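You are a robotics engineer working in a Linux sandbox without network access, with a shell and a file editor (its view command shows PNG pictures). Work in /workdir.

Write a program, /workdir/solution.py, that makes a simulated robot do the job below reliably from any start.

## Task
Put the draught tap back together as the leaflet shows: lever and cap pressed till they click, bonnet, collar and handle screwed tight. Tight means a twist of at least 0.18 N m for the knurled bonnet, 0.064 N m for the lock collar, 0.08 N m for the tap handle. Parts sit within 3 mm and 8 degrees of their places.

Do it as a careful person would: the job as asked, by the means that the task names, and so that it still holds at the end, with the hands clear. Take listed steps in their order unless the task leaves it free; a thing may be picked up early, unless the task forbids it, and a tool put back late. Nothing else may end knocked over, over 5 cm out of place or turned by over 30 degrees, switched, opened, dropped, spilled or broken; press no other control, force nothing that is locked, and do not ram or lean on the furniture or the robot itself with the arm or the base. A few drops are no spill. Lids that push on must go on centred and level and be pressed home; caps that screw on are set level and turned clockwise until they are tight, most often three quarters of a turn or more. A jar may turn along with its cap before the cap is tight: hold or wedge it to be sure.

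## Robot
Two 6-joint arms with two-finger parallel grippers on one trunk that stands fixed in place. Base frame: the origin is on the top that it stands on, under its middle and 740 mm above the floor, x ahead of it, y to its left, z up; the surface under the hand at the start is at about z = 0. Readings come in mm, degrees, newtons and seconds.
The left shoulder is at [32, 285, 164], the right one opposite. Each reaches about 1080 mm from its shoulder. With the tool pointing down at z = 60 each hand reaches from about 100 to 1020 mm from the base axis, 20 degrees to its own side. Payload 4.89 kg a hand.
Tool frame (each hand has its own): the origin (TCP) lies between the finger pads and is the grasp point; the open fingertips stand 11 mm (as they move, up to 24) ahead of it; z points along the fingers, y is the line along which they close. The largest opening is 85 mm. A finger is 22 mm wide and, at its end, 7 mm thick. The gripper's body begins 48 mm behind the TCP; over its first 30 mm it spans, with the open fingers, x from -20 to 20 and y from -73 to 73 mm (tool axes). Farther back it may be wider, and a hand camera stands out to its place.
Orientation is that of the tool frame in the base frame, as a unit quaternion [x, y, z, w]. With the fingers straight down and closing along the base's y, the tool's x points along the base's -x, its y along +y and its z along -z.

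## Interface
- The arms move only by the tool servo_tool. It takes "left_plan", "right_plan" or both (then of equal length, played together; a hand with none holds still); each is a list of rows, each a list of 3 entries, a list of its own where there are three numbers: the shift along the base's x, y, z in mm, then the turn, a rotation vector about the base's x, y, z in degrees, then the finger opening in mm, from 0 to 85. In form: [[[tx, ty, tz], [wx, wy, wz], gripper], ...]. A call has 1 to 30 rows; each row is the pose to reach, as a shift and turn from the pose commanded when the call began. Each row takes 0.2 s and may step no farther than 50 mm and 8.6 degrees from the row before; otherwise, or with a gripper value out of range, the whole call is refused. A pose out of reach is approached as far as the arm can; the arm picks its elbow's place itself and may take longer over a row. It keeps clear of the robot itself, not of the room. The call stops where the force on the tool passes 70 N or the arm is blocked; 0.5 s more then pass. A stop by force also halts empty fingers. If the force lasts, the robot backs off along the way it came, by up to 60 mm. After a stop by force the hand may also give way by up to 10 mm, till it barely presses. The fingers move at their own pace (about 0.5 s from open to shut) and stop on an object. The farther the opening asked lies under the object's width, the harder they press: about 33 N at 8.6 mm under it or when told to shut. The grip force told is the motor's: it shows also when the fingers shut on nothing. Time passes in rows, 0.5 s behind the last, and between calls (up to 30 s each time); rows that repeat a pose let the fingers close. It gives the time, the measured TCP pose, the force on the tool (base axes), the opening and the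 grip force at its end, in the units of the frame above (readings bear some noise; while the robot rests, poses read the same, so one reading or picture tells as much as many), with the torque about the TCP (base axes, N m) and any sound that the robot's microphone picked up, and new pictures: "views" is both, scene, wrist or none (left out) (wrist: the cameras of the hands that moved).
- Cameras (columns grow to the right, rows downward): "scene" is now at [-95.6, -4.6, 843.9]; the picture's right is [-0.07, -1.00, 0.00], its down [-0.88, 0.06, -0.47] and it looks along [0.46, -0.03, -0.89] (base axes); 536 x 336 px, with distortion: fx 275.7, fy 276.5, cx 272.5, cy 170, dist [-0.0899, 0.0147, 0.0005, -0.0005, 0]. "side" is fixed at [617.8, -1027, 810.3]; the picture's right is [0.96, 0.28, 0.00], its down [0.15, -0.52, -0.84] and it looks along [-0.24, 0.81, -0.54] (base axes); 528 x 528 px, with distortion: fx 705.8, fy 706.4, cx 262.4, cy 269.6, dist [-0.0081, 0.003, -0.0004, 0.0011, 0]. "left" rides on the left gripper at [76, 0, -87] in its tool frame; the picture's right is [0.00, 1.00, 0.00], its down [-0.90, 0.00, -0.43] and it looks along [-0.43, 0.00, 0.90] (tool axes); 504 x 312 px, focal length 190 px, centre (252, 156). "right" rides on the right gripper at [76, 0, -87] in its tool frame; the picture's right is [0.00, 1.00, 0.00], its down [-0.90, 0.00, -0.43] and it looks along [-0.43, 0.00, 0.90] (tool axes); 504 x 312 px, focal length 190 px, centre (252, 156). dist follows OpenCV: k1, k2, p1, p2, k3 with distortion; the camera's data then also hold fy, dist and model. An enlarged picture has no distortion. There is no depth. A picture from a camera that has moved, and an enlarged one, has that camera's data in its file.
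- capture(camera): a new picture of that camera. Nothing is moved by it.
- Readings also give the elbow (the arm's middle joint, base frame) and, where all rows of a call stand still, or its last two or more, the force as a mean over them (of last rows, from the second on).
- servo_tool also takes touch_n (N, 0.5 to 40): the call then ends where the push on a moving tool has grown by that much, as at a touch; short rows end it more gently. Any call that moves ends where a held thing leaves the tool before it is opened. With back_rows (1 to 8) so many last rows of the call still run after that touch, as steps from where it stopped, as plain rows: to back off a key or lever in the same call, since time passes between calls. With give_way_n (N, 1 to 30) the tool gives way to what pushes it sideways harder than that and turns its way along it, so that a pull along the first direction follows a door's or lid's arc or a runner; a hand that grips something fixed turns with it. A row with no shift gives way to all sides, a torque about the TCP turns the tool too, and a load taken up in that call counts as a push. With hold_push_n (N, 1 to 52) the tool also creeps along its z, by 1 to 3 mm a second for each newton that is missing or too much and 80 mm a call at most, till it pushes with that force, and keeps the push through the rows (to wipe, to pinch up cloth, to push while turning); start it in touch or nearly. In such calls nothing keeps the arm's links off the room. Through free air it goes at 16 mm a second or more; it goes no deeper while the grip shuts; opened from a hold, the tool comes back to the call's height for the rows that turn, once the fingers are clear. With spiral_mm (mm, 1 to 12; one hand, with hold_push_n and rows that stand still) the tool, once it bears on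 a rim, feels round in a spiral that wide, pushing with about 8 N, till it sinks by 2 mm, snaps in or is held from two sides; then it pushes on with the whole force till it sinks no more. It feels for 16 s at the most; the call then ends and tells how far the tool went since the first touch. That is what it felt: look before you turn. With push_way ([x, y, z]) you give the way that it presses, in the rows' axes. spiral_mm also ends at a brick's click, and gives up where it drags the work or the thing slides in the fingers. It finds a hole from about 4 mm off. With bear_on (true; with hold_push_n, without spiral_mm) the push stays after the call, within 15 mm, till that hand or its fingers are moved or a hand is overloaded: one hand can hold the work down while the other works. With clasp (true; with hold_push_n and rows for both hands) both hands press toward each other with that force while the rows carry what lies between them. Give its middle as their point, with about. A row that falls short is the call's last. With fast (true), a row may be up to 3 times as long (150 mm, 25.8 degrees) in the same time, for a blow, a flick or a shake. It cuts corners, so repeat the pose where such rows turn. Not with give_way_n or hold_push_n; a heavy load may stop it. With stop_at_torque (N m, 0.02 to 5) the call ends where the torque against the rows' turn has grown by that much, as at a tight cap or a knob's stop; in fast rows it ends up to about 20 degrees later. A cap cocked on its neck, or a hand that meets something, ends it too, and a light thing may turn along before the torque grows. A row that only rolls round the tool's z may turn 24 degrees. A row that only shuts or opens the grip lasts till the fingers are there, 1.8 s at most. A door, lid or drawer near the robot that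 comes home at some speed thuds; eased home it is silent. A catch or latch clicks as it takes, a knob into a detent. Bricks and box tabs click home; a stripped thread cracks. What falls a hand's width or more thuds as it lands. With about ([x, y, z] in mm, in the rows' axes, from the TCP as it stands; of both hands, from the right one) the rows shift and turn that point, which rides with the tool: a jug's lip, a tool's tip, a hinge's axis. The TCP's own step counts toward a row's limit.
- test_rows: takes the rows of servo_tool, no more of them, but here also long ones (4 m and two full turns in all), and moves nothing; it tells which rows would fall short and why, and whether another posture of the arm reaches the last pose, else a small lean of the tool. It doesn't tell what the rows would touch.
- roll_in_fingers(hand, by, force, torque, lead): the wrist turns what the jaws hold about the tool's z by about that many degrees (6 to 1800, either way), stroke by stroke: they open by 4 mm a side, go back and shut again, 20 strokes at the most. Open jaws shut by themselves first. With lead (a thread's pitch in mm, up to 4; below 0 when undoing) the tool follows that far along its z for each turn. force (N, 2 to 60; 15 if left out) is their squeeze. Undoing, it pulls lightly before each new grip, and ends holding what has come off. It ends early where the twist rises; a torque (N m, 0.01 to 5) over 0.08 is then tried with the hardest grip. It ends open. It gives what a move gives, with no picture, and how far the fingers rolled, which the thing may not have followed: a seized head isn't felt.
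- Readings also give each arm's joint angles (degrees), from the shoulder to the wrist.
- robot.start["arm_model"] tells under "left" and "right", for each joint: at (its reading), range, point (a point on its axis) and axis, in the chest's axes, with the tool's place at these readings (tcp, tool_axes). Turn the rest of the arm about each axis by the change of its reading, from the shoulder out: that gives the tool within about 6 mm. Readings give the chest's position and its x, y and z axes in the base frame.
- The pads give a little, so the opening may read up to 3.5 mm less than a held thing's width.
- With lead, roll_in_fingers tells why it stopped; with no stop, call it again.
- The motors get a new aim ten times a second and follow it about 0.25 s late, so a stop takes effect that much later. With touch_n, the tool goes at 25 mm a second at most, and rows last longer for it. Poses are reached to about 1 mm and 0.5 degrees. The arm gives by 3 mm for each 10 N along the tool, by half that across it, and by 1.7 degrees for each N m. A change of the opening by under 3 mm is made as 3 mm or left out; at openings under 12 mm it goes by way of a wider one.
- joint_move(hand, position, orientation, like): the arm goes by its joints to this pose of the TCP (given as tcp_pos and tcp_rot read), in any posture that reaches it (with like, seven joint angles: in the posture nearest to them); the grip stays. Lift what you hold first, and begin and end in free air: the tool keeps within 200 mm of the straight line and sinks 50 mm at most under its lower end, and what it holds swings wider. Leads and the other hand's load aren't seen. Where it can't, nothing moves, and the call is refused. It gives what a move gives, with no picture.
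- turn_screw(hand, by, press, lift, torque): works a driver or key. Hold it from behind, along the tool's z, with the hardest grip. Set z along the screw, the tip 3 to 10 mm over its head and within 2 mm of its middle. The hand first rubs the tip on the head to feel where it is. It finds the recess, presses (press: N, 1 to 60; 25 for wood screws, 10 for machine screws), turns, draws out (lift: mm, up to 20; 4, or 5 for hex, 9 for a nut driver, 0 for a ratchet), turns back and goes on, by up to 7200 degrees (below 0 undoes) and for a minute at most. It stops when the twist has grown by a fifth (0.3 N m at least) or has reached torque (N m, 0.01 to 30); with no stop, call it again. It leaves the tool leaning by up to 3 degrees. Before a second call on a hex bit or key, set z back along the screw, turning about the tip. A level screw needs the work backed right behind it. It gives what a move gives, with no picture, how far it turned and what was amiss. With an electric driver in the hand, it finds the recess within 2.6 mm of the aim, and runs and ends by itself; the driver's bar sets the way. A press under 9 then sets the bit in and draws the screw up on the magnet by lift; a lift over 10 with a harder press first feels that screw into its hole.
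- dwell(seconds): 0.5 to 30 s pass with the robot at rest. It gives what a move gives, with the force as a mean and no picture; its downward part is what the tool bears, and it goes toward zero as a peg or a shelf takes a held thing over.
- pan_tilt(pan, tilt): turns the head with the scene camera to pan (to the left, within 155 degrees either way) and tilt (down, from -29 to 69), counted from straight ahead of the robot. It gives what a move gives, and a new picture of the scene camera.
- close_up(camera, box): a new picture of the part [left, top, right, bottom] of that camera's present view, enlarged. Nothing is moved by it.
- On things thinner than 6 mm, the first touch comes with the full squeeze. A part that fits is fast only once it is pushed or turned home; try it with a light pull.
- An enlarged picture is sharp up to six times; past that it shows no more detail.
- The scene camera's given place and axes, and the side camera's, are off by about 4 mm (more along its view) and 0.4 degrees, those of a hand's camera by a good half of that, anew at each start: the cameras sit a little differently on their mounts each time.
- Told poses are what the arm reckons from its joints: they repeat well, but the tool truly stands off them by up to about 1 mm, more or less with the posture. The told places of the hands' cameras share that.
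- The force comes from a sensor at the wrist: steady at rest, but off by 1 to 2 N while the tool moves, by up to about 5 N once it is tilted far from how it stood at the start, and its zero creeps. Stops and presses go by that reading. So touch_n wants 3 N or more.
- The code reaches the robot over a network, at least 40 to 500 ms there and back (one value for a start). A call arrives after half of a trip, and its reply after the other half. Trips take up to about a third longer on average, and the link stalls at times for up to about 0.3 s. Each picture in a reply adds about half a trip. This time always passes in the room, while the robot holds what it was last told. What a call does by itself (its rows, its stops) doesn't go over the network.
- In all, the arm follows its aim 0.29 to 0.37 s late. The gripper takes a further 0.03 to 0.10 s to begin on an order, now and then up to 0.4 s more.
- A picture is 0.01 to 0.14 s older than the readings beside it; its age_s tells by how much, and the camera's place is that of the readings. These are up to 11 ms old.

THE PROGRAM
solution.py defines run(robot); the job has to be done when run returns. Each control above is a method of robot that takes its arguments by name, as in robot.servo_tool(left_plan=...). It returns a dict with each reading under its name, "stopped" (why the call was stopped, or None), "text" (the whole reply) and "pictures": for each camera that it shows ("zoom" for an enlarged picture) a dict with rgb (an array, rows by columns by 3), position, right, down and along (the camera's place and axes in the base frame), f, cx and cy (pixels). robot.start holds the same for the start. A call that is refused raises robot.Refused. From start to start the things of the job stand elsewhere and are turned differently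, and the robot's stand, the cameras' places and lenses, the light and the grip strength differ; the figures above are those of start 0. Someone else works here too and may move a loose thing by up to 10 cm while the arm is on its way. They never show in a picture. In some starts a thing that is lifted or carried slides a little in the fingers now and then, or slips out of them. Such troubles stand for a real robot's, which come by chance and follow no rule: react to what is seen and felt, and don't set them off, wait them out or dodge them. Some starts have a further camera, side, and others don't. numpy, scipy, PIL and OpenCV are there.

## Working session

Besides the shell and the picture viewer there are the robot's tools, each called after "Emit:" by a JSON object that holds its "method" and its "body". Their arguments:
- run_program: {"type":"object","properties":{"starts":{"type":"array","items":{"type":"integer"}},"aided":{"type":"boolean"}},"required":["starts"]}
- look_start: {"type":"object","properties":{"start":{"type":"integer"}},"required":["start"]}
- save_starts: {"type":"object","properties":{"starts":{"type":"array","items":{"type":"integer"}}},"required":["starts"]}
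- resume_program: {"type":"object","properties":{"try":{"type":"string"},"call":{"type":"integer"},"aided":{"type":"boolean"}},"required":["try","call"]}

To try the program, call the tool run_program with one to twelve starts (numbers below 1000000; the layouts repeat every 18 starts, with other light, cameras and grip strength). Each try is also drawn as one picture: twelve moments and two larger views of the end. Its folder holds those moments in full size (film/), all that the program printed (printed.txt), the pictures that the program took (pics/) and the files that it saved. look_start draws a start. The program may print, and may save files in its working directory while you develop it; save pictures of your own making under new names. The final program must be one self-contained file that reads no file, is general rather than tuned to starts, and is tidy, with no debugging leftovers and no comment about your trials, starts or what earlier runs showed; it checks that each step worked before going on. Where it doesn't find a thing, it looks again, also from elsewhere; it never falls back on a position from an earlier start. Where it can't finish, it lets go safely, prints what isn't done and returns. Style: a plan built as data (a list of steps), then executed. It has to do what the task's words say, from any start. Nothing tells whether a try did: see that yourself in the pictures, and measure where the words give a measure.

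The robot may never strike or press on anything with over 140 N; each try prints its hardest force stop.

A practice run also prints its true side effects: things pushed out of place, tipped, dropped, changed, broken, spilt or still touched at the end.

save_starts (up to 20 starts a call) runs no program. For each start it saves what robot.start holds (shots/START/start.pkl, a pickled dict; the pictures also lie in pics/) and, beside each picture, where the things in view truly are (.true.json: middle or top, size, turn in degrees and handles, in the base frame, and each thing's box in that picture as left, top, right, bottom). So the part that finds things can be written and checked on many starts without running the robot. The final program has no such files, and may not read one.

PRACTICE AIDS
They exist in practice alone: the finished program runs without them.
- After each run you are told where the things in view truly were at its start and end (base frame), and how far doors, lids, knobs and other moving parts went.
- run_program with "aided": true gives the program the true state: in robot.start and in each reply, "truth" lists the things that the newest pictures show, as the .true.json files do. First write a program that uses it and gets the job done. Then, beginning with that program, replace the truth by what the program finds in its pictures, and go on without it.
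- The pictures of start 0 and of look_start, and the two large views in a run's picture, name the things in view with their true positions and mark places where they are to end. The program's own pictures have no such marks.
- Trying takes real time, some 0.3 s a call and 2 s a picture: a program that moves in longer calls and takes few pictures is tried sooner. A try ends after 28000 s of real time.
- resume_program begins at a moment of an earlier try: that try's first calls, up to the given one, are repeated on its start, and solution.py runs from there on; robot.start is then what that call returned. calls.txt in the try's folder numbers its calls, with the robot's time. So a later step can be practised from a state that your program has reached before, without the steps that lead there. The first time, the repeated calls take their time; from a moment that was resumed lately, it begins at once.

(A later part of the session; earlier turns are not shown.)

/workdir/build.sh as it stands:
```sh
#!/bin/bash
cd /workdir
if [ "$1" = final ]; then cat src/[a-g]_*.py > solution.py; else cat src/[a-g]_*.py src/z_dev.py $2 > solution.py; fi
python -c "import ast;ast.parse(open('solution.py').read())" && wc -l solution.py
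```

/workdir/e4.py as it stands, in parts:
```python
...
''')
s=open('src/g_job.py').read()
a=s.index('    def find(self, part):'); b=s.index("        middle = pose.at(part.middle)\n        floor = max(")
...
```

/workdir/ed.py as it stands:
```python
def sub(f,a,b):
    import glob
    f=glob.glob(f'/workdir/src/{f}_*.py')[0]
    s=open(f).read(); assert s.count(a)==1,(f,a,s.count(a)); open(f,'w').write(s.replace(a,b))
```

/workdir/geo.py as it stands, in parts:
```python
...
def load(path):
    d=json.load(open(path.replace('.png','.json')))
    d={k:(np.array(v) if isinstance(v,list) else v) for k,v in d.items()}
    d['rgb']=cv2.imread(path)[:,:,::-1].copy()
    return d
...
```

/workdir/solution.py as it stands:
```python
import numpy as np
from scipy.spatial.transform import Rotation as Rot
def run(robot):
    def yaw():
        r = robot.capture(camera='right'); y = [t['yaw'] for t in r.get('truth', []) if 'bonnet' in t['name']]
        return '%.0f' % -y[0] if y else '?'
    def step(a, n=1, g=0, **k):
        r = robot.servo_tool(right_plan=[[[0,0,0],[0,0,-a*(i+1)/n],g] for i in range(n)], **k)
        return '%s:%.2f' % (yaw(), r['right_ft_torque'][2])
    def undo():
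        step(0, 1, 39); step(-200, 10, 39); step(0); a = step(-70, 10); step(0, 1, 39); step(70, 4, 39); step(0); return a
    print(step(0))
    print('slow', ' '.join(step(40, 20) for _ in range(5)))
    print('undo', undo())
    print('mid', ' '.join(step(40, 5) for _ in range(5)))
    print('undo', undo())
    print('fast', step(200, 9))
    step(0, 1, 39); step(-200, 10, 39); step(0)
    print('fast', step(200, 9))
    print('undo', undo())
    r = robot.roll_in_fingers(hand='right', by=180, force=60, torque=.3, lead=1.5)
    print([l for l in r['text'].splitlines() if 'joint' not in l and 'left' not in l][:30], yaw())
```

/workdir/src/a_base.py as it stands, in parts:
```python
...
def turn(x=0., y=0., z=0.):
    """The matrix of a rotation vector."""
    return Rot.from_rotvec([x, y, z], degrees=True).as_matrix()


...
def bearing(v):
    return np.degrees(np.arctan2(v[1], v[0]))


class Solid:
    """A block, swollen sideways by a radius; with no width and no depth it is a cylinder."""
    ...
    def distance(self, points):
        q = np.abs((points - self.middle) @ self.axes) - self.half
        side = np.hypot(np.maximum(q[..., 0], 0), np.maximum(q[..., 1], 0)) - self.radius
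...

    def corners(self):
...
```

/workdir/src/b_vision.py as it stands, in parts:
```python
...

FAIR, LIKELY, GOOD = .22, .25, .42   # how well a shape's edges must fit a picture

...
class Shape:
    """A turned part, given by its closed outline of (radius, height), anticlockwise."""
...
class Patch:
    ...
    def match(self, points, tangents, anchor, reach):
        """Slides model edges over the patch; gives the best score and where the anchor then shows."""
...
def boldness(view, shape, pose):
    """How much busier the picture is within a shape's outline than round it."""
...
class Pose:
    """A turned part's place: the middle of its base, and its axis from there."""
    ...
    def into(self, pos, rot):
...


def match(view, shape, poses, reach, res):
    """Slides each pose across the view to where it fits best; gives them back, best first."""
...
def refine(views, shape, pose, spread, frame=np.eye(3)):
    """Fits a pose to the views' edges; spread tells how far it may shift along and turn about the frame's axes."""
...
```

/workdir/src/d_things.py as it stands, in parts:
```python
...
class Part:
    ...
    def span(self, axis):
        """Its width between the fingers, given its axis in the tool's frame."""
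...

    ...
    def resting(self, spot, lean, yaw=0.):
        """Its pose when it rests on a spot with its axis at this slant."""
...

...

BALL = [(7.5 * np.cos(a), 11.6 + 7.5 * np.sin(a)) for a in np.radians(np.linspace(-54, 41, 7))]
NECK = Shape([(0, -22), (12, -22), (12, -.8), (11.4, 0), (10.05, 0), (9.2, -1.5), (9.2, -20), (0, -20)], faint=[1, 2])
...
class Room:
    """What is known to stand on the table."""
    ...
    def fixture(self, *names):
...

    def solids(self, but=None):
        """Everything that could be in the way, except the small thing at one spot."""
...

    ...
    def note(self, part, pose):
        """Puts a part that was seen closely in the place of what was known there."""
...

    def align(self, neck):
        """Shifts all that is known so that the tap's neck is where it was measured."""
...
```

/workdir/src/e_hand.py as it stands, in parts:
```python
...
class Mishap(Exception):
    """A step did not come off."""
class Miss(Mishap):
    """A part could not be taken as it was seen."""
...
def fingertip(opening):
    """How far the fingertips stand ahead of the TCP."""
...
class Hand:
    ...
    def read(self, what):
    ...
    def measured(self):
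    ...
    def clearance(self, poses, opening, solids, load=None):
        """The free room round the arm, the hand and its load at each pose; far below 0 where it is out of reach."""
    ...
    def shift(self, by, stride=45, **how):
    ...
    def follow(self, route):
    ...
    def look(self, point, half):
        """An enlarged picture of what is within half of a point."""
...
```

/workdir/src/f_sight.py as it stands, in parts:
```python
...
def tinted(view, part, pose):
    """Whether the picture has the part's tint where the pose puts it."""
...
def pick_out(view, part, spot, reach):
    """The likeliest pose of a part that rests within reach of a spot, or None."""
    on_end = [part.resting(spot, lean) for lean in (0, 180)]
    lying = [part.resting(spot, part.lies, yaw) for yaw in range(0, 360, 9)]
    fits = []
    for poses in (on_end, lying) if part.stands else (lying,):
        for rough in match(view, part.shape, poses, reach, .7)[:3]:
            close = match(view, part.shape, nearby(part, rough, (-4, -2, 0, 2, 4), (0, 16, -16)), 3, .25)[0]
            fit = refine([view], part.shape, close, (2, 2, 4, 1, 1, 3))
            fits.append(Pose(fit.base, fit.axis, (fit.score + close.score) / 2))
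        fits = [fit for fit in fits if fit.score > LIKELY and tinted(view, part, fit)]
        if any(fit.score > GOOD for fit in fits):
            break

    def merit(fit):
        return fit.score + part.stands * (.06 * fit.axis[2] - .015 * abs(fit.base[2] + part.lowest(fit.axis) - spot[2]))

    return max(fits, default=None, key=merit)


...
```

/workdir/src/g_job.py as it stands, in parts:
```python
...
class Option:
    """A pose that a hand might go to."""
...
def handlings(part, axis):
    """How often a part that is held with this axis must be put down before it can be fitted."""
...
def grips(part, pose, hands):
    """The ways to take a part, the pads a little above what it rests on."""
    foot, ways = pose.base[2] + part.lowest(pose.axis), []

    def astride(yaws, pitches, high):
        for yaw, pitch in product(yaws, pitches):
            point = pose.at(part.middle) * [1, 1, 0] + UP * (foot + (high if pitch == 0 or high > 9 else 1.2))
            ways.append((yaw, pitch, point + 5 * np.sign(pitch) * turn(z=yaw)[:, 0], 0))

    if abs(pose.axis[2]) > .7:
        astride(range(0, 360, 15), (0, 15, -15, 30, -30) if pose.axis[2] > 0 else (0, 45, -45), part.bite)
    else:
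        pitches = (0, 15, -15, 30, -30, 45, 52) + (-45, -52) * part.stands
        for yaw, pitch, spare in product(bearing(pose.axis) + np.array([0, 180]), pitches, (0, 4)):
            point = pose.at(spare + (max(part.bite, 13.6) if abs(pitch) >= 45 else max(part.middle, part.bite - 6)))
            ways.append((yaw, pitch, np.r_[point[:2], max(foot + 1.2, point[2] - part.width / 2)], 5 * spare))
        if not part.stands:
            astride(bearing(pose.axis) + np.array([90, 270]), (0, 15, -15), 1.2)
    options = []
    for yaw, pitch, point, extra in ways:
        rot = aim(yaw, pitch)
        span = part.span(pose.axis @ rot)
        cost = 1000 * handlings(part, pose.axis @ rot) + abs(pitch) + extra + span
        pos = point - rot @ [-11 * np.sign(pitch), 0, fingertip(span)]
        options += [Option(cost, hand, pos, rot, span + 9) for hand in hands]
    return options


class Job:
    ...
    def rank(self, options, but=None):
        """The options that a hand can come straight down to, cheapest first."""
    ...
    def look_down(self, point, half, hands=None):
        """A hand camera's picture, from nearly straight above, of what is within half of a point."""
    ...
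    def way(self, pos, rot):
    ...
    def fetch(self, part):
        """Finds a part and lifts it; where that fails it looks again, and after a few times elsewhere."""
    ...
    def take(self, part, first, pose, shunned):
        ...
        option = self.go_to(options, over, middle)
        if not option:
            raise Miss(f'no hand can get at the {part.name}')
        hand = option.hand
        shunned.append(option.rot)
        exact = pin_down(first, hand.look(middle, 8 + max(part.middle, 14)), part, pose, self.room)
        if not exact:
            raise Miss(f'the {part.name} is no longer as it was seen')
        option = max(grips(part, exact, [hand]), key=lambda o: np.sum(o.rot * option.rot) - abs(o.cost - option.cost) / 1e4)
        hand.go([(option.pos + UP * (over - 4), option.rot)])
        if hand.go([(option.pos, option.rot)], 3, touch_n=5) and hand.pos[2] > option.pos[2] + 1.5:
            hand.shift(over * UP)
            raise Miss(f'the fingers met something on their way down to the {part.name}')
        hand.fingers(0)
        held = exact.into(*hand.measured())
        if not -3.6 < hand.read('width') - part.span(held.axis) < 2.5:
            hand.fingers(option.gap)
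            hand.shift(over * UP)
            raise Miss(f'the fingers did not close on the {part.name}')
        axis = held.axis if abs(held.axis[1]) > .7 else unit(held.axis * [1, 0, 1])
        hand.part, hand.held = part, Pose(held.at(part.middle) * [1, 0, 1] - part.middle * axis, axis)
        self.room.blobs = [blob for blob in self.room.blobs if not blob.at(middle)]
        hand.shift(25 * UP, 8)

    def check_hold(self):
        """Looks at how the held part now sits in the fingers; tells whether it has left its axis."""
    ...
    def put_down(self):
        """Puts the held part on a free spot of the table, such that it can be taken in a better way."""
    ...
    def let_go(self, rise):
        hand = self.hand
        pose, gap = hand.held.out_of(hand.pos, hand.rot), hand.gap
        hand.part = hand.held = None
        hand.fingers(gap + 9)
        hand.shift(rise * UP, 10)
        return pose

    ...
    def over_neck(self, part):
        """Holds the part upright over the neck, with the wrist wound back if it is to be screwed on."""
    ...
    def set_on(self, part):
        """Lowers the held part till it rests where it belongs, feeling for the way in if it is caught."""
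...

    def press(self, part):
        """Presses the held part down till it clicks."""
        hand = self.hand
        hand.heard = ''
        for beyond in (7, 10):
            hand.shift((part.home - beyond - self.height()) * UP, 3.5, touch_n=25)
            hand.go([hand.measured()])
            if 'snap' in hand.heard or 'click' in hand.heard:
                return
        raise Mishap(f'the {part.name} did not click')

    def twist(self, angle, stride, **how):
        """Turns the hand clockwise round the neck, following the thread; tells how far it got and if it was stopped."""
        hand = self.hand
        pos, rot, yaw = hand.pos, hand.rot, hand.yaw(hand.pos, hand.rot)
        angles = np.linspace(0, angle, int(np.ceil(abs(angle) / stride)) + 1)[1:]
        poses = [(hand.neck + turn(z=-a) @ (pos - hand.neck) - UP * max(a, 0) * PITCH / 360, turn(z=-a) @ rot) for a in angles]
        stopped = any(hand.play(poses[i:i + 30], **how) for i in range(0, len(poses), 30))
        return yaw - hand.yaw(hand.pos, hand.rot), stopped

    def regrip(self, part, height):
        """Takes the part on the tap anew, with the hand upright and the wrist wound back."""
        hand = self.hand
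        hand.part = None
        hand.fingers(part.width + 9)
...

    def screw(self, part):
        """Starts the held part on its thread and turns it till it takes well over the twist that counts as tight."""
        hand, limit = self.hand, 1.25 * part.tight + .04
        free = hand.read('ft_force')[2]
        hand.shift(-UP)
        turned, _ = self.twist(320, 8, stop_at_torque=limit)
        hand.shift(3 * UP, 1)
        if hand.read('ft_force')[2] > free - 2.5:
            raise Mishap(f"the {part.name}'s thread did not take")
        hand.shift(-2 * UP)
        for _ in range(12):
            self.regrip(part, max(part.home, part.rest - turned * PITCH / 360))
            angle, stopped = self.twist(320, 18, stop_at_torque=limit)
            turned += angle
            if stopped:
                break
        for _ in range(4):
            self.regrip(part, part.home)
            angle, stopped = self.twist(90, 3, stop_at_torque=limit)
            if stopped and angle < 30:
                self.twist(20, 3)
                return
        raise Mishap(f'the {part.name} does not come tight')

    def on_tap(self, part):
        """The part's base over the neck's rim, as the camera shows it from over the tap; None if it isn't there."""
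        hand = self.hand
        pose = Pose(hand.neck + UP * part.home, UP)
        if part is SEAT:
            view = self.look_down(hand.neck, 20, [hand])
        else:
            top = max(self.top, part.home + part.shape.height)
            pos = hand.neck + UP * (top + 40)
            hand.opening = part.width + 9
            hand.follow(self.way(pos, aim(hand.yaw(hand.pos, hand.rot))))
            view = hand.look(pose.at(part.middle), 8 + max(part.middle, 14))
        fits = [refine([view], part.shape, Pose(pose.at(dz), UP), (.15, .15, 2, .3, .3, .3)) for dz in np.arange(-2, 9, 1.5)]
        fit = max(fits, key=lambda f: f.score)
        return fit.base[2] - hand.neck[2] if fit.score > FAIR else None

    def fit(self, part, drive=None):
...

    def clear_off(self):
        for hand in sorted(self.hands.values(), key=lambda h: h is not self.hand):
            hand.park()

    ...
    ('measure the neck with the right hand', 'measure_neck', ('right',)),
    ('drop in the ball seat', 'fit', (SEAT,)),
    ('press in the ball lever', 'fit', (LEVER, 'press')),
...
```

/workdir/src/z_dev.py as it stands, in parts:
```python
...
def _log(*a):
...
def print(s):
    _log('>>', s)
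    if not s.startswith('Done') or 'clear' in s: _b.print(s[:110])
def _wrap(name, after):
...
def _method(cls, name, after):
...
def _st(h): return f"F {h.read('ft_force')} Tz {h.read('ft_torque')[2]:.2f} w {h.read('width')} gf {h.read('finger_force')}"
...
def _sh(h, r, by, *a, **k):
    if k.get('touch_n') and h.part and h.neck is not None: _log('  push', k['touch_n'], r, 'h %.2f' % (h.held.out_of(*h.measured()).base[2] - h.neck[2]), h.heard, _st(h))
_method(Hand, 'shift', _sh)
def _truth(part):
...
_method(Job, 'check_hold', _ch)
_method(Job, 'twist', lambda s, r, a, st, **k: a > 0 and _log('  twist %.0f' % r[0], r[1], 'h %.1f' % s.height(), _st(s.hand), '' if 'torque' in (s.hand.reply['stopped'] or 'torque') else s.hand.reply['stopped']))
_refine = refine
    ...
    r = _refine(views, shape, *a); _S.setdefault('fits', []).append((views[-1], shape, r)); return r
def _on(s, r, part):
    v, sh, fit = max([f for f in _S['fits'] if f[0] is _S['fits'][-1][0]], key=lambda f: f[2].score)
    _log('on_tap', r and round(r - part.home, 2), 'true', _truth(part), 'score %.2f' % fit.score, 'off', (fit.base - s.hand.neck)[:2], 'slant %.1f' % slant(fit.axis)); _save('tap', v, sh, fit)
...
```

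```bash
cd /workdir
python - <<'EOF'
from ed import sub
# 1 scoring
sub('b', "FAIR, LIKELY, GOOD = .22, .25, .42 ", "FAIR, GOOD = .22, .42 ")
sub('f', """            fits.append(Pose(fit.base, fit.axis, (fit.score + close.score) / 2))
        fits = [fit for fit in fits if fit.score > LIKELY and tinted(view, part, fit)]
""", """            if close.score + boldness(view, part.shape, close) > (.76 if part.stands else .56) and tinted(view, part, fit):
                fits.append(Pose(fit.base, fit.axis, (fit.score + close.score) / 2))
""")
# 4 pads clear of the ball
sub('d', "BALL = [(7.5 * np.cos(a), 11.6 + 7.5 * np.sin(a)) for a in np.radians(np.linspace(-54, 41, 7))]",
 "BALL_AT, BALL_RADIUS = 11.6, 7.5\nBALL = [(BALL_RADIUS * np.cos(a), BALL_AT + BALL_RADIUS * np.sin(a)) for a in np.radians(np.linspace(-54, 41, 7))]\nSEAT_BORE = Shape([(0, 0), (5.2, 0), (5.2, 6), (0, 6)])")
sub('g', "pitches, (0, 4)):", "pitches, (0, 4, 8, 11)):")
sub('g', """        options += [Option(cost, hand, pos, rot, span + 9) for hand in hands]
""", """        x, _, z = (pose.at(BALL_AT) - pos) @ rot
        if span > 2 * BALL_RADIUS or np.hypot(max(abs(x) - 11, 0), max(z - fingertip(span), 0)) > BALL_RADIUS:
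            options += [Option(cost, hand, pos, rot, span + 9) for hand in hands]
""")
sub('g', """        option = max(grips(part, exact, [hand]), key=lambda o: np.sum(o.rot * option.rot) - abs(o.cost - option.cost) / 1e4)
""", """        goal = option.pos + exact.at(part.middle) - rough.at(part.middle)
        option = min(grips(part, exact, [hand]), key=lambda o: np.linalg.norm(o.pos - goal) + 50 * np.linalg.norm(o.rot - option.rot))
""")
EOF
cat > t27.py <<'EOF'
import glob,json,time,sys,pickle,os
for f in 'a_base b_vision c_map d_things e_hand f_sight g_job'.split(): exec(open(f'src/{f}.py').read())
np.set_printoptions(precision=0,suppress=True,linewidth=200)
L=pickle.load(open('layouts.pkl','rb'))
k=int(sys.argv[1]); places,T=L[k]
PARTS={'ball seat':SEAT,'ball lever':LEVER,'bearing cup':CUP,'knurled bonnet':BONNET,'lock collar':COLLAR,'tap handle':HANDLE,'handle cap':CAP}
class R: start=pickle.load(open(f'shots/{k}/start.pkl','rb'))
job=Job(R); room=job.room; room.places=dict(places); room.align(np.array([float(sys.argv[3]),float(sys.argv[4]),119.]))
for n,p in PARTS.items():
    if p not in (SEAT,LEVER): room.note(p,p.resting(np.array(T[n]['centre'])*[1,1,0],0))
print(places, T['ball lever'])
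pose=LEVER.resting(np.array(T['ball lever']['centre'])*[1,1,0],97,float(sys.argv[2]))
sol=room.solids()
G=grips(LEVER,pose,job.hands.values()); print(len(G))
res=[]
for o in G:
    h=o.hand; col=[(o.pos+UP*u,o.rot) for u in (0,12,30,55,90,130)]
    c=np.array([h.clearance(col,o.gap,[s]).min() for s in sol]); res.append((c.min(),h.name,round(o.cost),o.gap,np.round(o.rot[:,0],2)*100,c))
for r in sorted(res,key=lambda r:-r[0])[:14]: print(*r[1:])
print(len(job.rank(G)))
EOF
python t27.py 11 96 275 70; grep -n "lever" runs/033_start47/log.txt | head -14 | cut -c1-160
```

```text
{'leaflet': (array([500., 100.,   0.]), np.float64(5.0)), 'tap': (array([280.,  66.,   0.]), np.float64(0.0)), 'board': (array([ 316., -136.,    0.]), np.float64(84.0))} {'name': 'ball lever', 'centre': [366.0, 22.0, 6.0], 'size': [15.0, 15.0, 48.0], 'yaw': 29.0, 'tilt': 97, 'foot_top_z': [-6.0, 18.0], 'box': [36, 43, 64, 52]}
104
left 1048 57.0 [-99. -10.   0.] [39. 39. 39. 39.  1.  9. 17. 39. 18. 39. 39. 39. 39. 39. 39. 39. 27.]
right 1048 57.0 [-99. -10.   0.] [39. 39. 39. 39.  1.  9. 17. 39. 18. 39. 39. 39. 39. 39. 39. 39. 27.]
left 1048 57.0 [99. 10.  0.] [39. 39. 39. 39.  1. -0. 16. 39. 34. 39. 39. 39. 39. 39. 39. 39. 27.]
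right 1048 57.0 [99. 10.  0.] [39. 39. 39. 39.  1. -0. 16. 39. 34. 39. 39. 39. 39. 39. 39. 39. 27.]
left 1039 17.6 [  9. -86. -50.] [37. 37. 37. 37. -2. 15. 30. 37. 37. 37. 37. 37. 37. 37. 37. 37. 37.]
right 1039 17.6 [  9. -86. -50.] [37. 37. 37. 37. -2. 15. 30. 37. 37. 37. 37. 37. 37. 37. 37. 37. 37.]
left 1039 17.6 [-9. 86. 50.] [37. 37. 37. 37. -2. 15. 30. 37. 37. 37. 37. 37. 37. 37. 37. 37. 37.]
right 1039 17.6 [-9. 86. 50.] [37. 37. 37. 37. -2. 15. 30. 37. 37. 37. 37. 37. 37. 37. 37. 37. 37.]
left 1059 17.6 [  9. -86. -50.] [37. 37. 37. 37. -2. 11. 27. 37. 37. 37. 37. 37. 37. 37. 37. 37. 37.]
right 1059 17.6 [  9. -86. -50.] [37. 37. 37. 37. -2. 11. 27. 37. 37. 37. 37. 37. 37. 37. 37. 37. 37.]
left 1059 17.6 [-9. 86. 50.] [37. 37. 37. 37. -2. 11. 27. 37. 37. 37. 37. 37. 37. 37. 37. 37. 37.]
right 1059 17.6 [-9. 86. 50.] [37. 37. 37. 37. -2. 11. 27. 37. 37. 37. 37. 37. 37. 37. 37. 37. 37.]
left 1061 17.6 [-6. 61. 79.] [27. 27. 27. 27. -2. 16. 27. 27. 27. 23. 27. 27. 27. 27. 27. 22. 19.]
left 1054 17.6 [-7. 70. 71.] [31. 31. 31. 31. -2. 15. 29. 31. 31. 31. 31. 31. 31. 31. 31. 31. 28.]
2
50:[229 t345] pick_out ball lever [365.78  19.52  -1.1 ] 28 mid [365.08  22.45   5.47] slant 96.9 yaw 96 score 0.47
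51:[229 t345] >> ball lever: no hand can get at the ball lever; looking again
52:[232 t348] pick_out ball lever [365.08  22.45  -1.1 ] 28 mid [365.11  22.58   5.68] slant 96.8 yaw 96 score 0.46
53:[232 t348] >> ball lever: no hand can get at the ball lever; looking again
54:[235 t350] pick_out ball lever [365.11  22.58  -1.1 ] 28 mid [364.96  22.46   5.55] slant 96.9 yaw 96 score 0.47
55:[235 t350] >> ball lever: no hand can get at the ball lever; looking again
56:[238 t353] pick_out ball lever [364.96  22.46  -1.1 ] 28 mid [364.94  22.77   5.51] slant 97.0 yaw 96 score 0.45
57:[238 t353] >> ball lever: no hand can get at the ball lever; looking again
59:[244 t361] pick_out ball lever [409.11 155.33  -1.1 ] 28 None
61:[253 t376] pick_out ball lever [ 313.35 -131.54    8.9 ] 62 None
63:[259 t383] pick_out ball lever [298.85  70.46   6.9 ] 62 None
71:[293 t433] pick_out ball lever [-20.12 -74.09  -1.1 ] 28 None
79:[326 t471] >> Stopped: the ball lever cannot be found within reach. Not done: press in the ball lever; put on the bearing cup; screw on the bonnet; screw on 
```

```bash
cd /workdir && python - <<'EOF'
from ed import sub
sub('g', """    def astride(yaws, pitches, high):
        for yaw, pitch in product(yaws, pitches):
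            point = pose.at(part.middle) * [1, 1, 0] + UP * (foot + (high if pitch == 0 or high > 9 else 1.2))
            ways.append((yaw, pitch, point + 5 * np.sign(pitch) * turn(z=yaw)[:, 0], 0))
""", """    def astride(yaws, pitches, high, asides=(0,)):
        for yaw, pitch, aside in product(yaws, pitches, asides):
            point = pose.at(part.middle) * [1, 1, 0] + UP * (foot + (high if pitch == 0 or high > 9 else 1.2))
            ways.append((yaw, pitch, point + (5 * np.sign(pitch) + aside) * turn(z=yaw)[:, 0], 5 * abs(aside)))
""")
sub('g', """            astride(bearing(pose.axis) + np.array([90, 270]), (0, 15, -15), 1.2)
""", """            astride(bearing(pose.axis) + np.array([90, 270]), (0,), 1.2, (0, 3, -3, 6, -6))
            astride(bearing(pose.axis) + np.array([90, 270]), (15, -15), 1.2)
""")
sub('g', """            options += [Option(cost, hand, pos, rot, span + 9) for hand in hands]
""", """            options += [Option(cost + 20 * (9 - play), hand, pos, rot, span + play) for hand in hands for play in (9, 4)]
""")
EOF
python t27.py 11 96 275 70 | tail -12
cat > t28.py <<'EOF'
import glob,json,time,sys,pickle,os
for f in 'a_base b_vision c_map d_things e_hand f_sight g_job'.split(): exec(open(f'src/{f}.py').read())
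np.set_printoptions(precision=0,suppress=True,linewidth=200)
L=pickle.load(open('layouts.pkl','rb'))
PARTS={'ball seat':SEAT,'ball lever':LEVER,'bearing cup':CUP,'knurled bonnet':BONNET,'lock collar':COLLAR,'tap handle':HANDLE,'handle cap':CAP}
# how close do the parts stand to fixtures and each other in the known layouts?
for k,(places,T) in L.items():
    if k==16: continue
    room=Room(); room.places=dict(places); out=[]
    for n in PARTS:
        c=np.array(T[n]['centre'],float)
        d=[min(s.distance(c*[1,1,0]+4*UP) for s in room.fixture(f)) if f in places else 99 for f in ('tap','board')]
        o=min(np.hypot(*(c-T[m]['centre'])[:2]) for m in PARTS if m!=n)
        out.append('%s %3.0f/%3.0f/%3.0f'%(n.split()[-1][:3],*d,o))
    print(k,' | '.join(out))
EOF
python t28.py
```

```text
right 1078 57.0 [-99. -10.   0.] [39. 39. 39. 39.  7. 12. 16. 39. 18. 39. 39. 39. 39. 39. 39. 39. 24.]
left 1163 52.0 [-99. -10.   0.] [39. 39. 39. 39.  4. 12. 17. 39. 18. 39. 39. 39. 39. 39. 39. 39. 26.]
right 1163 52.0 [-99. -10.   0.] [39. 39. 39. 39.  4. 12. 17. 39. 18. 39. 39. 39. 39. 39. 39. 39. 26.]
left 1063 57.0 [-99. -10.   0.] [39. 39. 39. 39.  4. 12. 17. 39. 18. 39. 39. 39. 39. 39. 39. 39. 25.]
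right 1063 57.0 [-99. -10.   0.] [39. 39. 39. 39.  4. 12. 17. 39. 18. 39. 39. 39. 39. 39. 39. 39. 25.]
left 1148 52.0 [-99. -10.   0.] [39. 39. 39. 39.  1.  9. 17. 39. 18. 39. 39. 39. 39. 39. 39. 39. 28.]
right 1148 52.0 [-99. -10.   0.] [39. 39. 39. 39.  1.  9. 17. 39. 18. 39. 39. 39. 39. 39. 39. 39. 28.]
left 1048 57.0 [-99. -10.   0.] [39. 39. 39. 39.  1.  9. 17. 39. 18. 39. 39. 39. 39. 39. 39. 39. 27.]
right 1048 57.0 [-99. -10.   0.] [39. 39. 39. 39.  1.  9. 17. 39. 18. 39. 39. 39. 39. 39. 39. 39. 27.]
left 1139 12.6 [  9. -86. -50.] [37. 37. 37. 37.  1. 15. 32. 37. 37. 37. 37. 37. 37. 37. 37. 37. 37.]
right 1139 12.6 [  9. -86. -50.] [37. 37. 37. 37.  1. 15. 32. 37. 37. 37. 37. 37. 37. 37. 37. 37. 37.]
18
0 sea 125/346/188 | lev  46/100/145 | cup 171/154/145 | bon  20/215/ 89 | col 106/248/ 89 | han 223/ -4/217 | cap 151/268/151
1 sea  58/225/107 | lev 152/ -4/ 48 | cup 172/107/142 | bon 129/326/107 | col  42/226/109 | han 182/ -4/ 48 | cap  30/136/132
2 sea 154/248/ 76 | lev 114/177/ 61 | cup  61/126/ 61 | bon  86/282/173 | col  85/260/107 | han 205/ -4/203 | cap  80/157/107
3 sea  89/274/108 | lev  20/209/ 95 | cup  43/ 42/147 | bon 233/304/215 | col  96/298/ 95 | han 186/ -4/147 | cap 199/106/165
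4 sea   8/ 77/ 62 | lev  87/247/106 | cup  55/ 40/ 62 | bon 177/347/117 | col 116/287/106 | han 160/ -4/143 | cap  72/229/117
5 sea  76/ 59/102 | lev 275/190/114 | cup 168/112/102 | bon 232/372/ 96 | col 278/428/ 96 | han 143/ -4/114 | cap 117/217/169
6 sea  68/169/ 62 | lev  82/144/ 88 | cup  24/116/ 62 | bon  58/204/ 56 | col 149/180/ 88 | han 138/ -4/202 | cap  62/200/ 56
7 sea 152/333/255 | lev 147/205/145 | cup  32/ 78/ 49 | bon 110/251/169 | col  80/ 98/ 49 | han 172/ -4/114 | cap 148/ 80/114
8 sea  76/ 98/ 76 | lev  92/246/ 94 | cup  86/169/ 76 | bon  30/ 99/137 | col  55/271/ 94 | han 186/ -4/ 82 | cap 166/ 41/ 82
9 sea  62/ 76/ 92 | lev   0/147/ 92 | cup 115/214/121 | bon 126/283/ 69 | col  63/214/ 69 | han 170/ -4/181 | cap 115/312/165
10 sea  64/181/108 | lev  53/ 31/121 | cup  60/ 86/108 | bon 184/353/164 | col 150/357/164 | han 183/ -4/130 | cap 274/ 89/137
11 sea 172/358/231 | lev  10/ 92/ 78 | cup 318/100/139 | bon  65/231/ 54 | col  54/178/ 54 | han 180/ -4/139 | cap  76/ 55/ 78
12 sea  58/254/200 | lev 146/ 99/ 72 | cup  55/ 53/119 | bon  24/ 71/119 | col 115/211/115 | han 200/ -4/146 | cap 114/140/ 72
13 sea 124/320/ 82 | lev 102/188/201 | cup 188/ 92/120 | bon  48/147/120 | col 176/347/132 | han 182/ -4/120 | cap  58/244/ 82
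14 sea  31/227/ 61 | lev 166/ -4/ 41 | cup  48/ 51/ 45 | bon  66/192/153 | col  78/288/ 61 | han 196/ -4/ 41 | cap  48/ 43/ 45
15 sea  76/203/113 | lev 108/283/ 67 | cup  44/217/ 67 | bon 165/317/169 | col 159/314/113 | han 166/ -4/255 | cap  56/149/152
17 sea 199/335/219 | lev 204/ 79/126 | cup  26/107/ 78 | bon  52/199/ 97 | col  40/275/174 | han 242/ -4/126 | cap  70/ 62/ 78
```

```bash
cd /workdir && cat > t29.py <<'EOF'
import glob,json,time,sys,pickle,os
for f in 'a_base b_vision c_map d_things e_hand f_sight g_job'.split(): exec(open(f'src/{f}.py').read())
np.set_printoptions(precision=0,suppress=True,linewidth=200)
L=pickle.load(open('layouts.pkl','rb'))
rng=np.random.default_rng(0)
part={'lever':LEVER,'seat':SEAT,'bonnet':BONNET,'cap':CAP}[sys.argv[1]]
class R: start=pickle.load(open(f'shots/11/start.pkl','rb'))
job=Job(R); room=job.room; room.places=dict(L[11][0]); room.align(np.array([275,70,119.]))
fx=room.fixture('tap','board'); im=np.full((500,400,3),255,np.uint8); n=bad=0; t=time.time()
px=lambda p:(int((p[0]-190)*1.6),int((200-p[1])*1.2))
for s in fx: cv2.polylines(im,[cv2.convexHull(np.array([px(c) for c in s.corners()]))],True,(0,0,0))
while n<200:
    spot=np.array([rng.uniform(200,400),rng.uniform(-220,170),0]); pose=part.resting(spot,97 if part is LEVER else 0,rng.uniform(0,360))
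    d=min(min(s.distance(np.r_[pose.at(h)[:2],4])-r for r,h in part.shape.p) for s in fx)
    if not 0<d<6: continue
    n+=1; ok=len(job.rank(grips(part,pose,job.hands.values())))>0; bad+=not ok
    c=(0,160,0) if ok else (0,0,255); cv2.line(im,px(pose.at(0)),px(pose.at(part.shape.height)),c); cv2.circle(im,px(pose.at(11.6)),5,c)
print(bad,n,time.time()-t); cv2.imwrite('v/a.png',im)
EOF
python t29.py seat; python t29.py bonnet; python t29.py lever
```

```text
13 200 33.08715033531189
2 200 32.82343792915344
36 200 21.658512592315674
```

View /workdir/v/a.png

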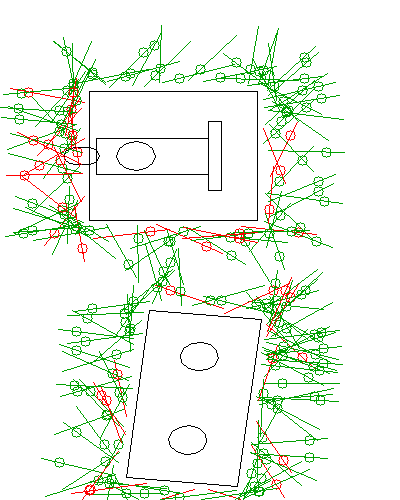

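```bash
cd /workdir && python - <<'EOF'
from ed import sub
s=open('src/g_job.py').read()
a=s.index("    def press(self, part):"); b=s.index("    def twist(self, angle")
s=s[:a]+'''    def press(self, part):
        """Presses the part till it clicks: held by its sides, or, where it slides in the fingers, with their tips on its top."""
        hand = self.hand

        def clicks(depth, stride):
            hand.heard = ''
            hand.shift(-depth * UP, stride, touch_n=25)
            hand.go([hand.measured()])
            return 'snap' in hand.heard or 'click' in hand.heard

        if hand.part:
            clicked = clicks(self.height() - part.home + 7, 3.5)
            self.let_go(part.shape.height - part.bite + 22)
            if clicked:
                return
        hand.opening = 0
        top = hand.neck + UP * (part.rest + part.shape.height + fingertip(0))
        hand.go([(top + 8 * UP, aim(hand.yaw(hand.pos, hand.rot)))], 8)
        clicked = clicks(8 + part.rest - part.home + 8, 2)
        hand.shift(25 * UP)
        if not clicked:
            raise Mishap(f'the {part.name} did not click')

'''+s[b:]
a=s.index("    def screw(self, part):"); b=s.index("    def clear_off(self):")
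s=s[:a]+'''    def screw(self, part):
        """Starts the held part on its thread and turns it till it takes well over the twist that counts as tight."""
        hand, limit = self.hand, 1.25 * part.tight + .04
        free = hand.read('ft_force')[2]
        hand.shift(-UP)
        turned, _ = self.twist(320, 8, stop_at_torque=limit)
        hand.shift(3 * UP, 1)
        if hand.read('ft_force')[2] > free - 2.5:
            raise Mishap(f"the {part.name}'s thread did not take")
        hand.shift(-2 * UP)
        stops = 0
        for _ in range(14):
            self.regrip(part, max(part.home, part.rest - turned * PITCH / 360) if not stops else part.home)
            angle, stopped = self.twist(320, 4 if stops else 18, stop_at_torque=limit)
            turned, stops = turned + angle, stopped * (stops + 1)
            if stops == 2:
                print(f'{part.name}: it takes a twist of {self.tighten(part):.2f} N m')
                self.let_go(part.shape.height - part.bite + 10)
                return
        raise Mishap(f'the {part.name} does not come tight')

    def tighten(self, part):
        """Gives the part short strokes, as a weak grip needs many; tells the twist that it takes at rest."""
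        self.regrip(part, part.home)
        twists = [0.]
        while len(twists) < 25 and min(twists[-2:]) < part.tight + .05:
            self.twist(12, 4)
            twists.append(self.hand.read('ft_torque')[2])
        return sorted(twists)[-2]

    def drop(self, part):
        self.let_go(self.top - part.rest + 18)

    def on_tap(self, part, least):
        """The part's base over the neck's rim, as the camera shows it from over the tap; None if it isn't there."""
        hand = self.hand
        poses = [Pose(hand.neck + UP * z, UP) for z in np.arange(part.home - 2, part.rest + 8, 1.5)]
        if part is SEAT:
            view = self.look_down(hand.neck, 20, [hand])
            return part.home if view and match(view, SEAT_BORE, poses, 1, .1)[0].score > GOOD else None
        pos = hand.neck + UP * (max(self.top, part.rest + part.shape.height) + 35)
        hand.opening = part.width + 9
        hand.follow(self.way(pos, aim(hand.yaw(hand.pos, hand.rot))))
        view = hand.look(hand.neck + UP * (part.home + part.middle + 3), 11 + max(part.middle, 14))
        fit = max((refine([view], part.shape, pose, (.15, .15, 2, .3, .3, .3)) for pose in poses), key=lambda f: f.score)
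        return fit.base[2] - hand.neck[2] if fit.score > least else None

    def fit(self, part, drive):
        """Fetches a part, sets it on, drives it home and looks at it there, mending whatever goes wrong on the way."""
        brought = driven = False
        self.left_at = None
        for _ in range(14):
            try:
                if self.hand.part:
                    self.put_down()
                    brought = False
                height = self.on_tap(part, FAIR if driven else GOOD) if brought else None
                if height is None:
                    brought = driven = False
                    self.fetch(part)
                    if handlings(part, self.hand.held.axis):
                        continue
                    self.over_neck(part)
                    brought = True
                    self.set_on(part)
                elif height < part.home + 3 and (driven or drive == 'drop'):
                    self.top = max(self.top, part.home + part.shape.height)
                    self.room.stack = [Solid(self.hand.neck + UP * self.top / 2, (0, 0, self.top / 2), 13)]
                    return
                elif height > part.rest + 3:
                    self.regrip(part, height)
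                    self.over_neck(part)
                    self.set_on(part)
                elif drive == 'screw':
                    self.regrip(part, height)
                getattr(self, drive)(part)
                driven = True
            except Lost:
                raise
            except Mishap as mishap:
                if isinstance(mishap, Slip):
                    self.left_at = self.hand.pos * [1, 1, 0]
                print(f'{part.name}: {mishap}; trying again')
        raise Mishap(f'the {part.name} is not in its place')

'''+s[b:]
open('src/g_job.py','w').write(s)
sub('g', """        hand = self.hand
        self.over_neck(part)
        if self.check_hold():""", """        hand = self.hand
        if self.check_hold():""")
sub('g', "(SEAT,))", "(SEAT, 'drop'))")
sub('g', "(CUP,))", "(CUP, 'drop'))")
sub('z', "lambda s, r, a, st, **k: a > 0 and _log(", "lambda s, r, a, st, **k: a > 12 and s.hand.part and _log(")
sub('z', """def _on(s, r, part):
""", """_tw = Job.twist
def _tw2(s, a, st, **k):
    r = _tw(s, a, st, **k)
    if a == 12: _S.setdefault('tz', []).append(float(s.hand.read('ft_torque')[2]))
    return r
Job.twist = _tw2
_method(Job, 'tighten', lambda s, r, p: _log('  tighten', np.array(_S.pop('tz'))))
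def _on(s, r, part, least):
    if part is SEAT: return _log('on_tap seat', r, _truth(part))
""")
sub('z', "    if k.get('touch_n') and h.part and h.neck is not None:", "    if k.get('touch_n') == 25 and not h.part: _log('  toppress', r, 'tip %.1f' % (h.measured()[0][2] - 24 - h.neck[2]), h.heard, _st(h))\n    if k.get('touch_n') and h.part and h.neck is not None:")
sub('z', "    if not s.startswith('Done') or 'clear' in s:", "    if not s.startswith('Done') and 'takes a twist' not in s or 'clear' in s:")
EOF
./build.sh dev; grep -n "let_go" src/g_job.py
```

```text
1432 solution.py
304:        pose = self.let_go(30)
308:    def let_go(self, rise):
367:            self.let_go(part.shape.height - part.bite + 22)
417:                self.let_go(part.shape.height - part.bite + 10)
431:        self.let_go(self.top - part.rest + 18)
```

```bash
cd /workdir && python - <<'EOF'
from ed import sub
sub('g', "part.shape.height - part.bite + 22)", "part.shape.height - part.bite + 30)")
sub('g', """            hand.heard = ''
            hand.shift(-depth""", """            hand.shift(-depth""")
sub('g', """        hand = self.hand
        if self.check_hold():""", """        hand = self.hand
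        hand.heard = ''
        if self.check_hold():""")
sub('g', """                    self.left_at = self.hand.pos * [1, 1, 0]
""", """                    self.left_at = self.hand.pos * [1, 1, 0]
                    brought = np.hypot(*(self.left_at - self.hand.neck)[:2]) < 50
""")
sub('g', """raise Miss(f'the fingers did not close on the {part.name}')""", """raise Miss(f'the fingers closed to {width:.0f} mm, not on the {part.name}')""")
sub('g', """        held = exact.into(*hand.measured())
        if not -3.6 < hand.read('width') - part.span(held.axis) < 2.5:""", """        held, width = exact.into(*hand.measured()), hand.read('width')
        if not -3.6 < width - part.span(held.axis) < 2.5:""")
EOF
./build.sh dev
```

```text
1433 solution.py
```

Emit:
{"method": "run_program", "body": {"starts": [37,44,46,47,50,43,48,53], "aided": true}}

```text
start 37: the program ran to its end; ended at 582 s after 350 calls; force stops 0; side effects: none; picture: runs/038_start37/film.png
truly, at the start (base frame, mm): ball seat middle [196.0, 117.0, 5.0], turned 62.0 degrees; bearing cup middle [184.0, -139.0, 5.0], turned 170.0 degrees; ball lever middle [361.0, -133.0, 16.0], turned 177.0 degrees; knurled bonnet middle [163.0, 219.0, 9.0], turned -81.0 degrees; lock collar middle [292.0, 168.0, 5.0], turned -37.0 degrees; tap handle middle [324.0, -164.0, 58.0], turned -115.0 degrees; handle cap middle [388.0, 78.0, 10.0], turned 176.0 degrees; tap leaflet middle [542.0, 116.0, 133.0], turned -90.0 degrees; drying board middle [339.0, -132.0, 14.0], turned -115.0 degrees
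truly, at the end (base frame, mm): ball seat middle [275.0, 70.0, 103.0], turned 67.0 degrees; bearing cup middle [275.0, 70.0, 119.0], turned 146.0 degrees; ball lever middle [275.0, 70.0, 122.0], turned 86.0 degrees; knurled bonnet middle [275.0, 70.0, 118.0], turned 113.0 degrees; lock collar middle [275.0, 70.0, 140.0], turned -165.0 degrees; tap handle middle [324.0, -164.0, 58.0], turned -115.0 degrees; handle cap middle [388.0, 78.0, 10.0], turned 176.0 degrees; tap leaflet middle [542.0, 116.0, 133.0], turned -90.0 degrees
lock collar: the lock collar did not go in; trying again
lock collar: it slipped out of the fingers; trying again
Stopped: the lock collar cannot be found within reach. Not done: screw on the lock collar; screw on the handle

start 44: the program ran to its end; ended at 537 s after 340 calls; force stops 0; side effects: none; picture: runs/038_start44/film.png
truly, at the start (base frame, mm): ball seat middle [470.0, -96.0, 5.0], turned 111.0 degrees; bearing cup middle [480.0, -21.0, 5.0], turned 117.0 degrees; ball lever middle [197.0, -58.0, 6.0], turned -90.0 degrees; knurled bonnet middle [332.0, -120.0, 9.0], turned 11.0 degrees; lock collar middle [235.0, 28.0, 5.0], turned 13.0 degrees; tap handle middle [392.0, -276.0, 58.0], turned -123.0 degrees; handle cap middle [312.0, -256.0, 10.0], turned -100.0 degrees; tap leaflet middle [613.0, 58.0, 133.0], turned -90.0 degrees; drying board middle [411.0, -247.0, 14.0], turned -123.0 degrees
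truly, at the end (base frame, mm): ball seat middle [325.0, -30.0, 103.0], turned 109.0 degrees; bearing cup middle [325.0, -30.0, 119.0], turned 79.0 degrees; ball lever middle [325.0, -30.0, 122.0], turned -36.0 degrees; knurled bonnet middle [325.0, -30.0, 118.0], turned -105.0 degrees; lock collar middle [325.0, -30.0, 134.0], turned -62.0 degrees; tap handle middle [325.0, -30.0, 186.0], turned 6.0 degrees; handle cap middle [325.0, -30.0, 236.0], turned -106.0 degrees; drying board middle [411.0, -247.0, 14.0], turned -123.0 degrees
Done: move the hands clear.

start 46: the program ran to its end; ended at 801 s after 410 calls; force stops 0; side effects: none; picture: runs/038_start46/film.png
truly, at the start (base frame, mm): ball seat middle [185.0, 97.0, 5.0], turned 29.0 degrees; bearing cup middle [236.0, 2.0, 5.0], turned 174.0 degrees; ball lever middle [357.0, 8.0, 6.0], turned -51.0 degrees; knurled bonnet middle [76.0, 230.0, 9.0], turned 130.0 degrees; lock collar middle [216.0, 315.0, 5.0], turned 55.0 degrees; tap handle middle [357.0, -122.0, 58.0], turned -85.0 degrees; handle cap middle [255.0, -214.0, 10.0], turned -61.0 degrees; tap leaflet middle [541.0, 234.0, 133.0], turned -106.0 degrees; drying board middle [354.0, -87.0, 14.0], turned -85.0 degrees
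truly, at the end (base frame, mm): ball seat middle [275.0, 120.0, 104.0], turned 24.0 degrees; bearing cup middle [275.0, 120.0, 119.0], turned 139.0 degrees; ball lever middle [275.0, 120.0, 122.0], turned -137.0 degrees; knurled bonnet middle [275.0, 120.0, 118.0], turned -133.0 degrees; lock collar middle [275.0, 120.0, 134.0], turned 58.0 degrees; tap handle middle [275.0, 120.0, 186.0], turned -26.0 degrees; handle cap middle [275.0, 120.0, 236.0], turned -70.0 degrees; tap leaflet middle [541.0, 234.0, 133.0], turned -106.0 degrees
bonnet: the bonnet is no longer as it was seen; looking again
bonnet: it slipped out of the fingers; trying again
Done: move the hands clear.

start 47: the program ran to its end; ended at 613 s after 373 calls; force stops 0; side effects: none; picture: runs/038_start47/film.png
truly, at the start (base frame, mm): ball seat middle [223.0, 290.0, 5.0], turned 17.0 degrees; bearing cup middle [311.0, -306.0, 5.0], turned 108.0 degrees; ball lever middle [366.0, 22.0, 6.0], turned 29.0 degrees; knurled bonnet middle [411.0, 155.0, 9.0], turned 113.0 degrees; lock collar middle [411.0, 100.0, 5.0], turned 171.0 degrees; tap handle middle [307.0, -167.0, 58.0], turned -96.0 degrees; handle cap middle [407.0, -45.0, 10.0], turned 101.0 degrees; tap leaflet middle [581.0, 112.0, 133.0], turned -85.0 degrees; drying board middle [310.0, -132.0, 14.0], turned -96.0 degrees
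truly, at the end (base frame, mm): ball seat middle [275.0, 70.0, 103.0], turned 23.0 degrees; bearing cup middle [275.0, 70.0, 119.0], turned 129.0 degrees; ball lever middle [275.0, 70.0, 122.0], turned -101.0 degrees; knurled bonnet middle [275.0, 70.0, 118.0], turned -85.0 degrees; lock collar middle [275.0, 70.0, 134.0], turned 165.0 degrees; tap handle middle [275.0, 70.0, 186.0], turned -47.0 degrees; handle cap middle [275.0, 70.0, 236.0], turned 108.0 degrees; tap leaflet middle [581.0, 112.0, 133.0], turned -85.0 degrees
Done: move the hands clear.

start 50: the program ran to its end; ended at 671 s after 338 calls; force stops 0; side effects: none; picture: runs/038_start50/film.png
truly, at the start (base frame, mm): ball seat middle [439.0, 30.0, 5.0], turned 138.0 degrees; bearing cup middle [354.0, -133.0, 5.0], turned 27.0 degrees; ball lever middle [344.0, -251.0, 16.0], turned -58.0 degrees; knurled bonnet middle [237.0, 2.0, 9.0], turned -139.0 degrees; lock collar middle [445.0, 91.0, 5.0], turned -139.0 degrees; tap handle middle [317.0, -282.0, 58.0], turned -100.0 degrees; handle cap middle [309.0, -133.0, 10.0], turned -163.0 degrees; tap leaflet middle [585.0, -9.0, 133.0], turned -92.0 degrees; drying board middle [323.0, -247.0, 14.0], turned -100.0 degrees
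truly, at the end (base frame, mm): ball seat middle [325.0, -30.0, 103.0], turned 134.0 degrees; bearing cup middle [325.0, -29.0, 119.0], turned -1.0 degrees; ball lever middle [325.0, -30.0, 122.0], turned -178.0 degrees; knurled bonnet middle [325.0, -30.0, 118.0], turned -153.0 degrees; lock collar middle [325.0, -30.0, 134.0], turned -33.0 degrees; tap handle middle [325.0, -30.0, 186.0], turned -52.0 degrees; handle cap middle [325.0, -30.0, 236.0], turned -169.0 degrees; drying board middle [323.0, -247.0, 14.0], turned -100.0 degrees
ball lever: the ball lever is no longer as it was seen; looking again
Done: move the hands clear.

start 43: the program ran to its end; ended at 583 s after 330 calls; force stops 0; side effects: none; picture: runs/038_start43/film.png
truly, at the start (base frame, mm): ball seat middle [390.0, 223.0, 5.0], turned 80.0 degrees; bearing cup middle [435.0, -30.0, 5.0], turned 120.0 degrees; ball lever middle [175.0, -119.0, 6.0], turned -102.0 degrees; knurled bonnet middle [188.0, 50.0, 9.0], turned 158.0 degrees; lock collar middle [482.0, -15.0, 5.0], turned 84.0 degrees; tap handle middle [416.0, -209.0, 58.0], turned -87.0 degrees; handle cap middle [304.0, -186.0, 10.0], turned 33.0 degrees; tap leaflet middle [637.0, 20.0, 133.0], turned -98.0 degrees; drying board middle [415.0, -174.0, 14.0], turned -87.0 degrees
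truly, at the end (base frame, mm): ball seat middle [325.0, 20.0, 103.0], turned 65.0 degrees; bearing cup middle [325.0, 20.0, 119.0], turned 96.0 degrees; ball lever middle [325.0, 20.0, 122.0], turned -56.0 degrees; knurled bonnet middle [325.0, 20.0, 118.0], turned -120.0 degrees; lock collar middle [325.0, 20.0, 134.0], turned 86.0 degrees; tap handle middle [325.0, 20.0, 186.0], turned 44.0 degrees; handle cap middle [325.0, 20.0, 236.0], turned 31.0 degrees
ball lever: it slipped out of the fingers; trying again
Done: move the hands clear.

start 48: the program ran to its end; ended at 320 s after 221 calls; force stops 0; side effects: none; picture: runs/038_start48/film.png
truly, at the start (base frame, mm): ball seat middle [385.0, 137.0, 5.0], turned -149.0 degrees; bearing cup middle [440.0, -68.0, 5.0], turned -13.0 degrees; ball lever middle [253.0, -169.0, 6.0], turned -94.0 degrees; knurled bonnet middle [322.0, -53.0, 9.0], turned 100.0 degrees; lock collar middle [178.0, 0.0, 5.0], turned 144.0 degrees; tap handle middle [386.0, -229.0, 58.0], turned -91.0 degrees; handle cap middle [214.0, -109.0, 10.0], turned 21.0 degrees; tap leaflet middle [595.0, 12.0, 133.0], turned -86.0 degrees; drying board middle [386.0, -194.0, 14.0], turned -91.0 degrees
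truly, at the end (base frame, mm): ball seat middle [325.0, 20.0, 104.0], turned -159.0 degrees; bearing cup middle [667.0, -592.0, 4.0], turned -87.0 degrees; ball lever middle [325.0, 20.0, 123.0], turned 60.0 degrees; knurled bonnet middle [322.0, -53.0, 9.0], turned 100.0 degrees; lock collar middle [178.0, 0.0, 5.0], turned 144.0 degrees; tap handle middle [386.0, -229.0, 58.0], turned -91.0 degrees; handle cap middle [214.0, -109.0, 10.0], turned 21.0 degrees; drying board middle [386.0, -194.0, 14.0], turned -91.0 degrees
bearing cup: it slipped out of the fingers; trying again
Stopped: the bearing cup cannot be found within reach. Not done: put on the bearing cup; screw on the bonnet;

start 53: the program ran to its end; ended at 754 s after 381 calls; force stops 0; side effects: none; picture: runs/038_start53/film.png
truly, at the start (base frame, mm): ball seat middle [107.0, -2.0, 5.0], turned 156.0 degrees; bearing cup middle [390.0, -151.0, 5.0], turned -157.0 degrees; ball lever middle [475.0, -319.0, 6.0], turned -118.0 degrees; knurled bonnet middle [462.0, -86.0, 9.0], turned 11.0 degrees; lock collar middle [325.0, 22.0, 5.0], turned -34.0 degrees; tap handle middle [359.0, -368.0, 58.0], turned -62.0 degrees; handle cap middle [326.0, -195.0, 10.0], turned -103.0 degrees; drying board middle [343.0, -337.0, 14.0], turned -62.0 degrees; tap leaflet middle [635.0, -61.0, 133.0], turned -90.0 degrees
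truly, at the end (base frame, mm): ball seat middle [325.0, -80.0, 103.0], turned -175.0 degrees; bearing cup middle [325.0, -80.0, 119.0], turned -175.0 degrees; ball lever middle [325.0, -80.0, 122.0], turned -111.0 degrees; knurled bonnet middle [325.0, -80.0, 118.0], turned 124.0 degrees; lock collar middle [325.0, -80.0, 134.0], turned -37.0 degrees; tap handle middle [325.0, -80.0, 186.0], turned 89.0 degrees; handle cap middle [325.0, -80.0, 236.0], turned -99.0 degrees; drying board middle [343.0, -337.0, 14.0], turned -62.0 degrees
ball lever: it slipped out of the fingers; trying again
Done: move the hands clear.
```

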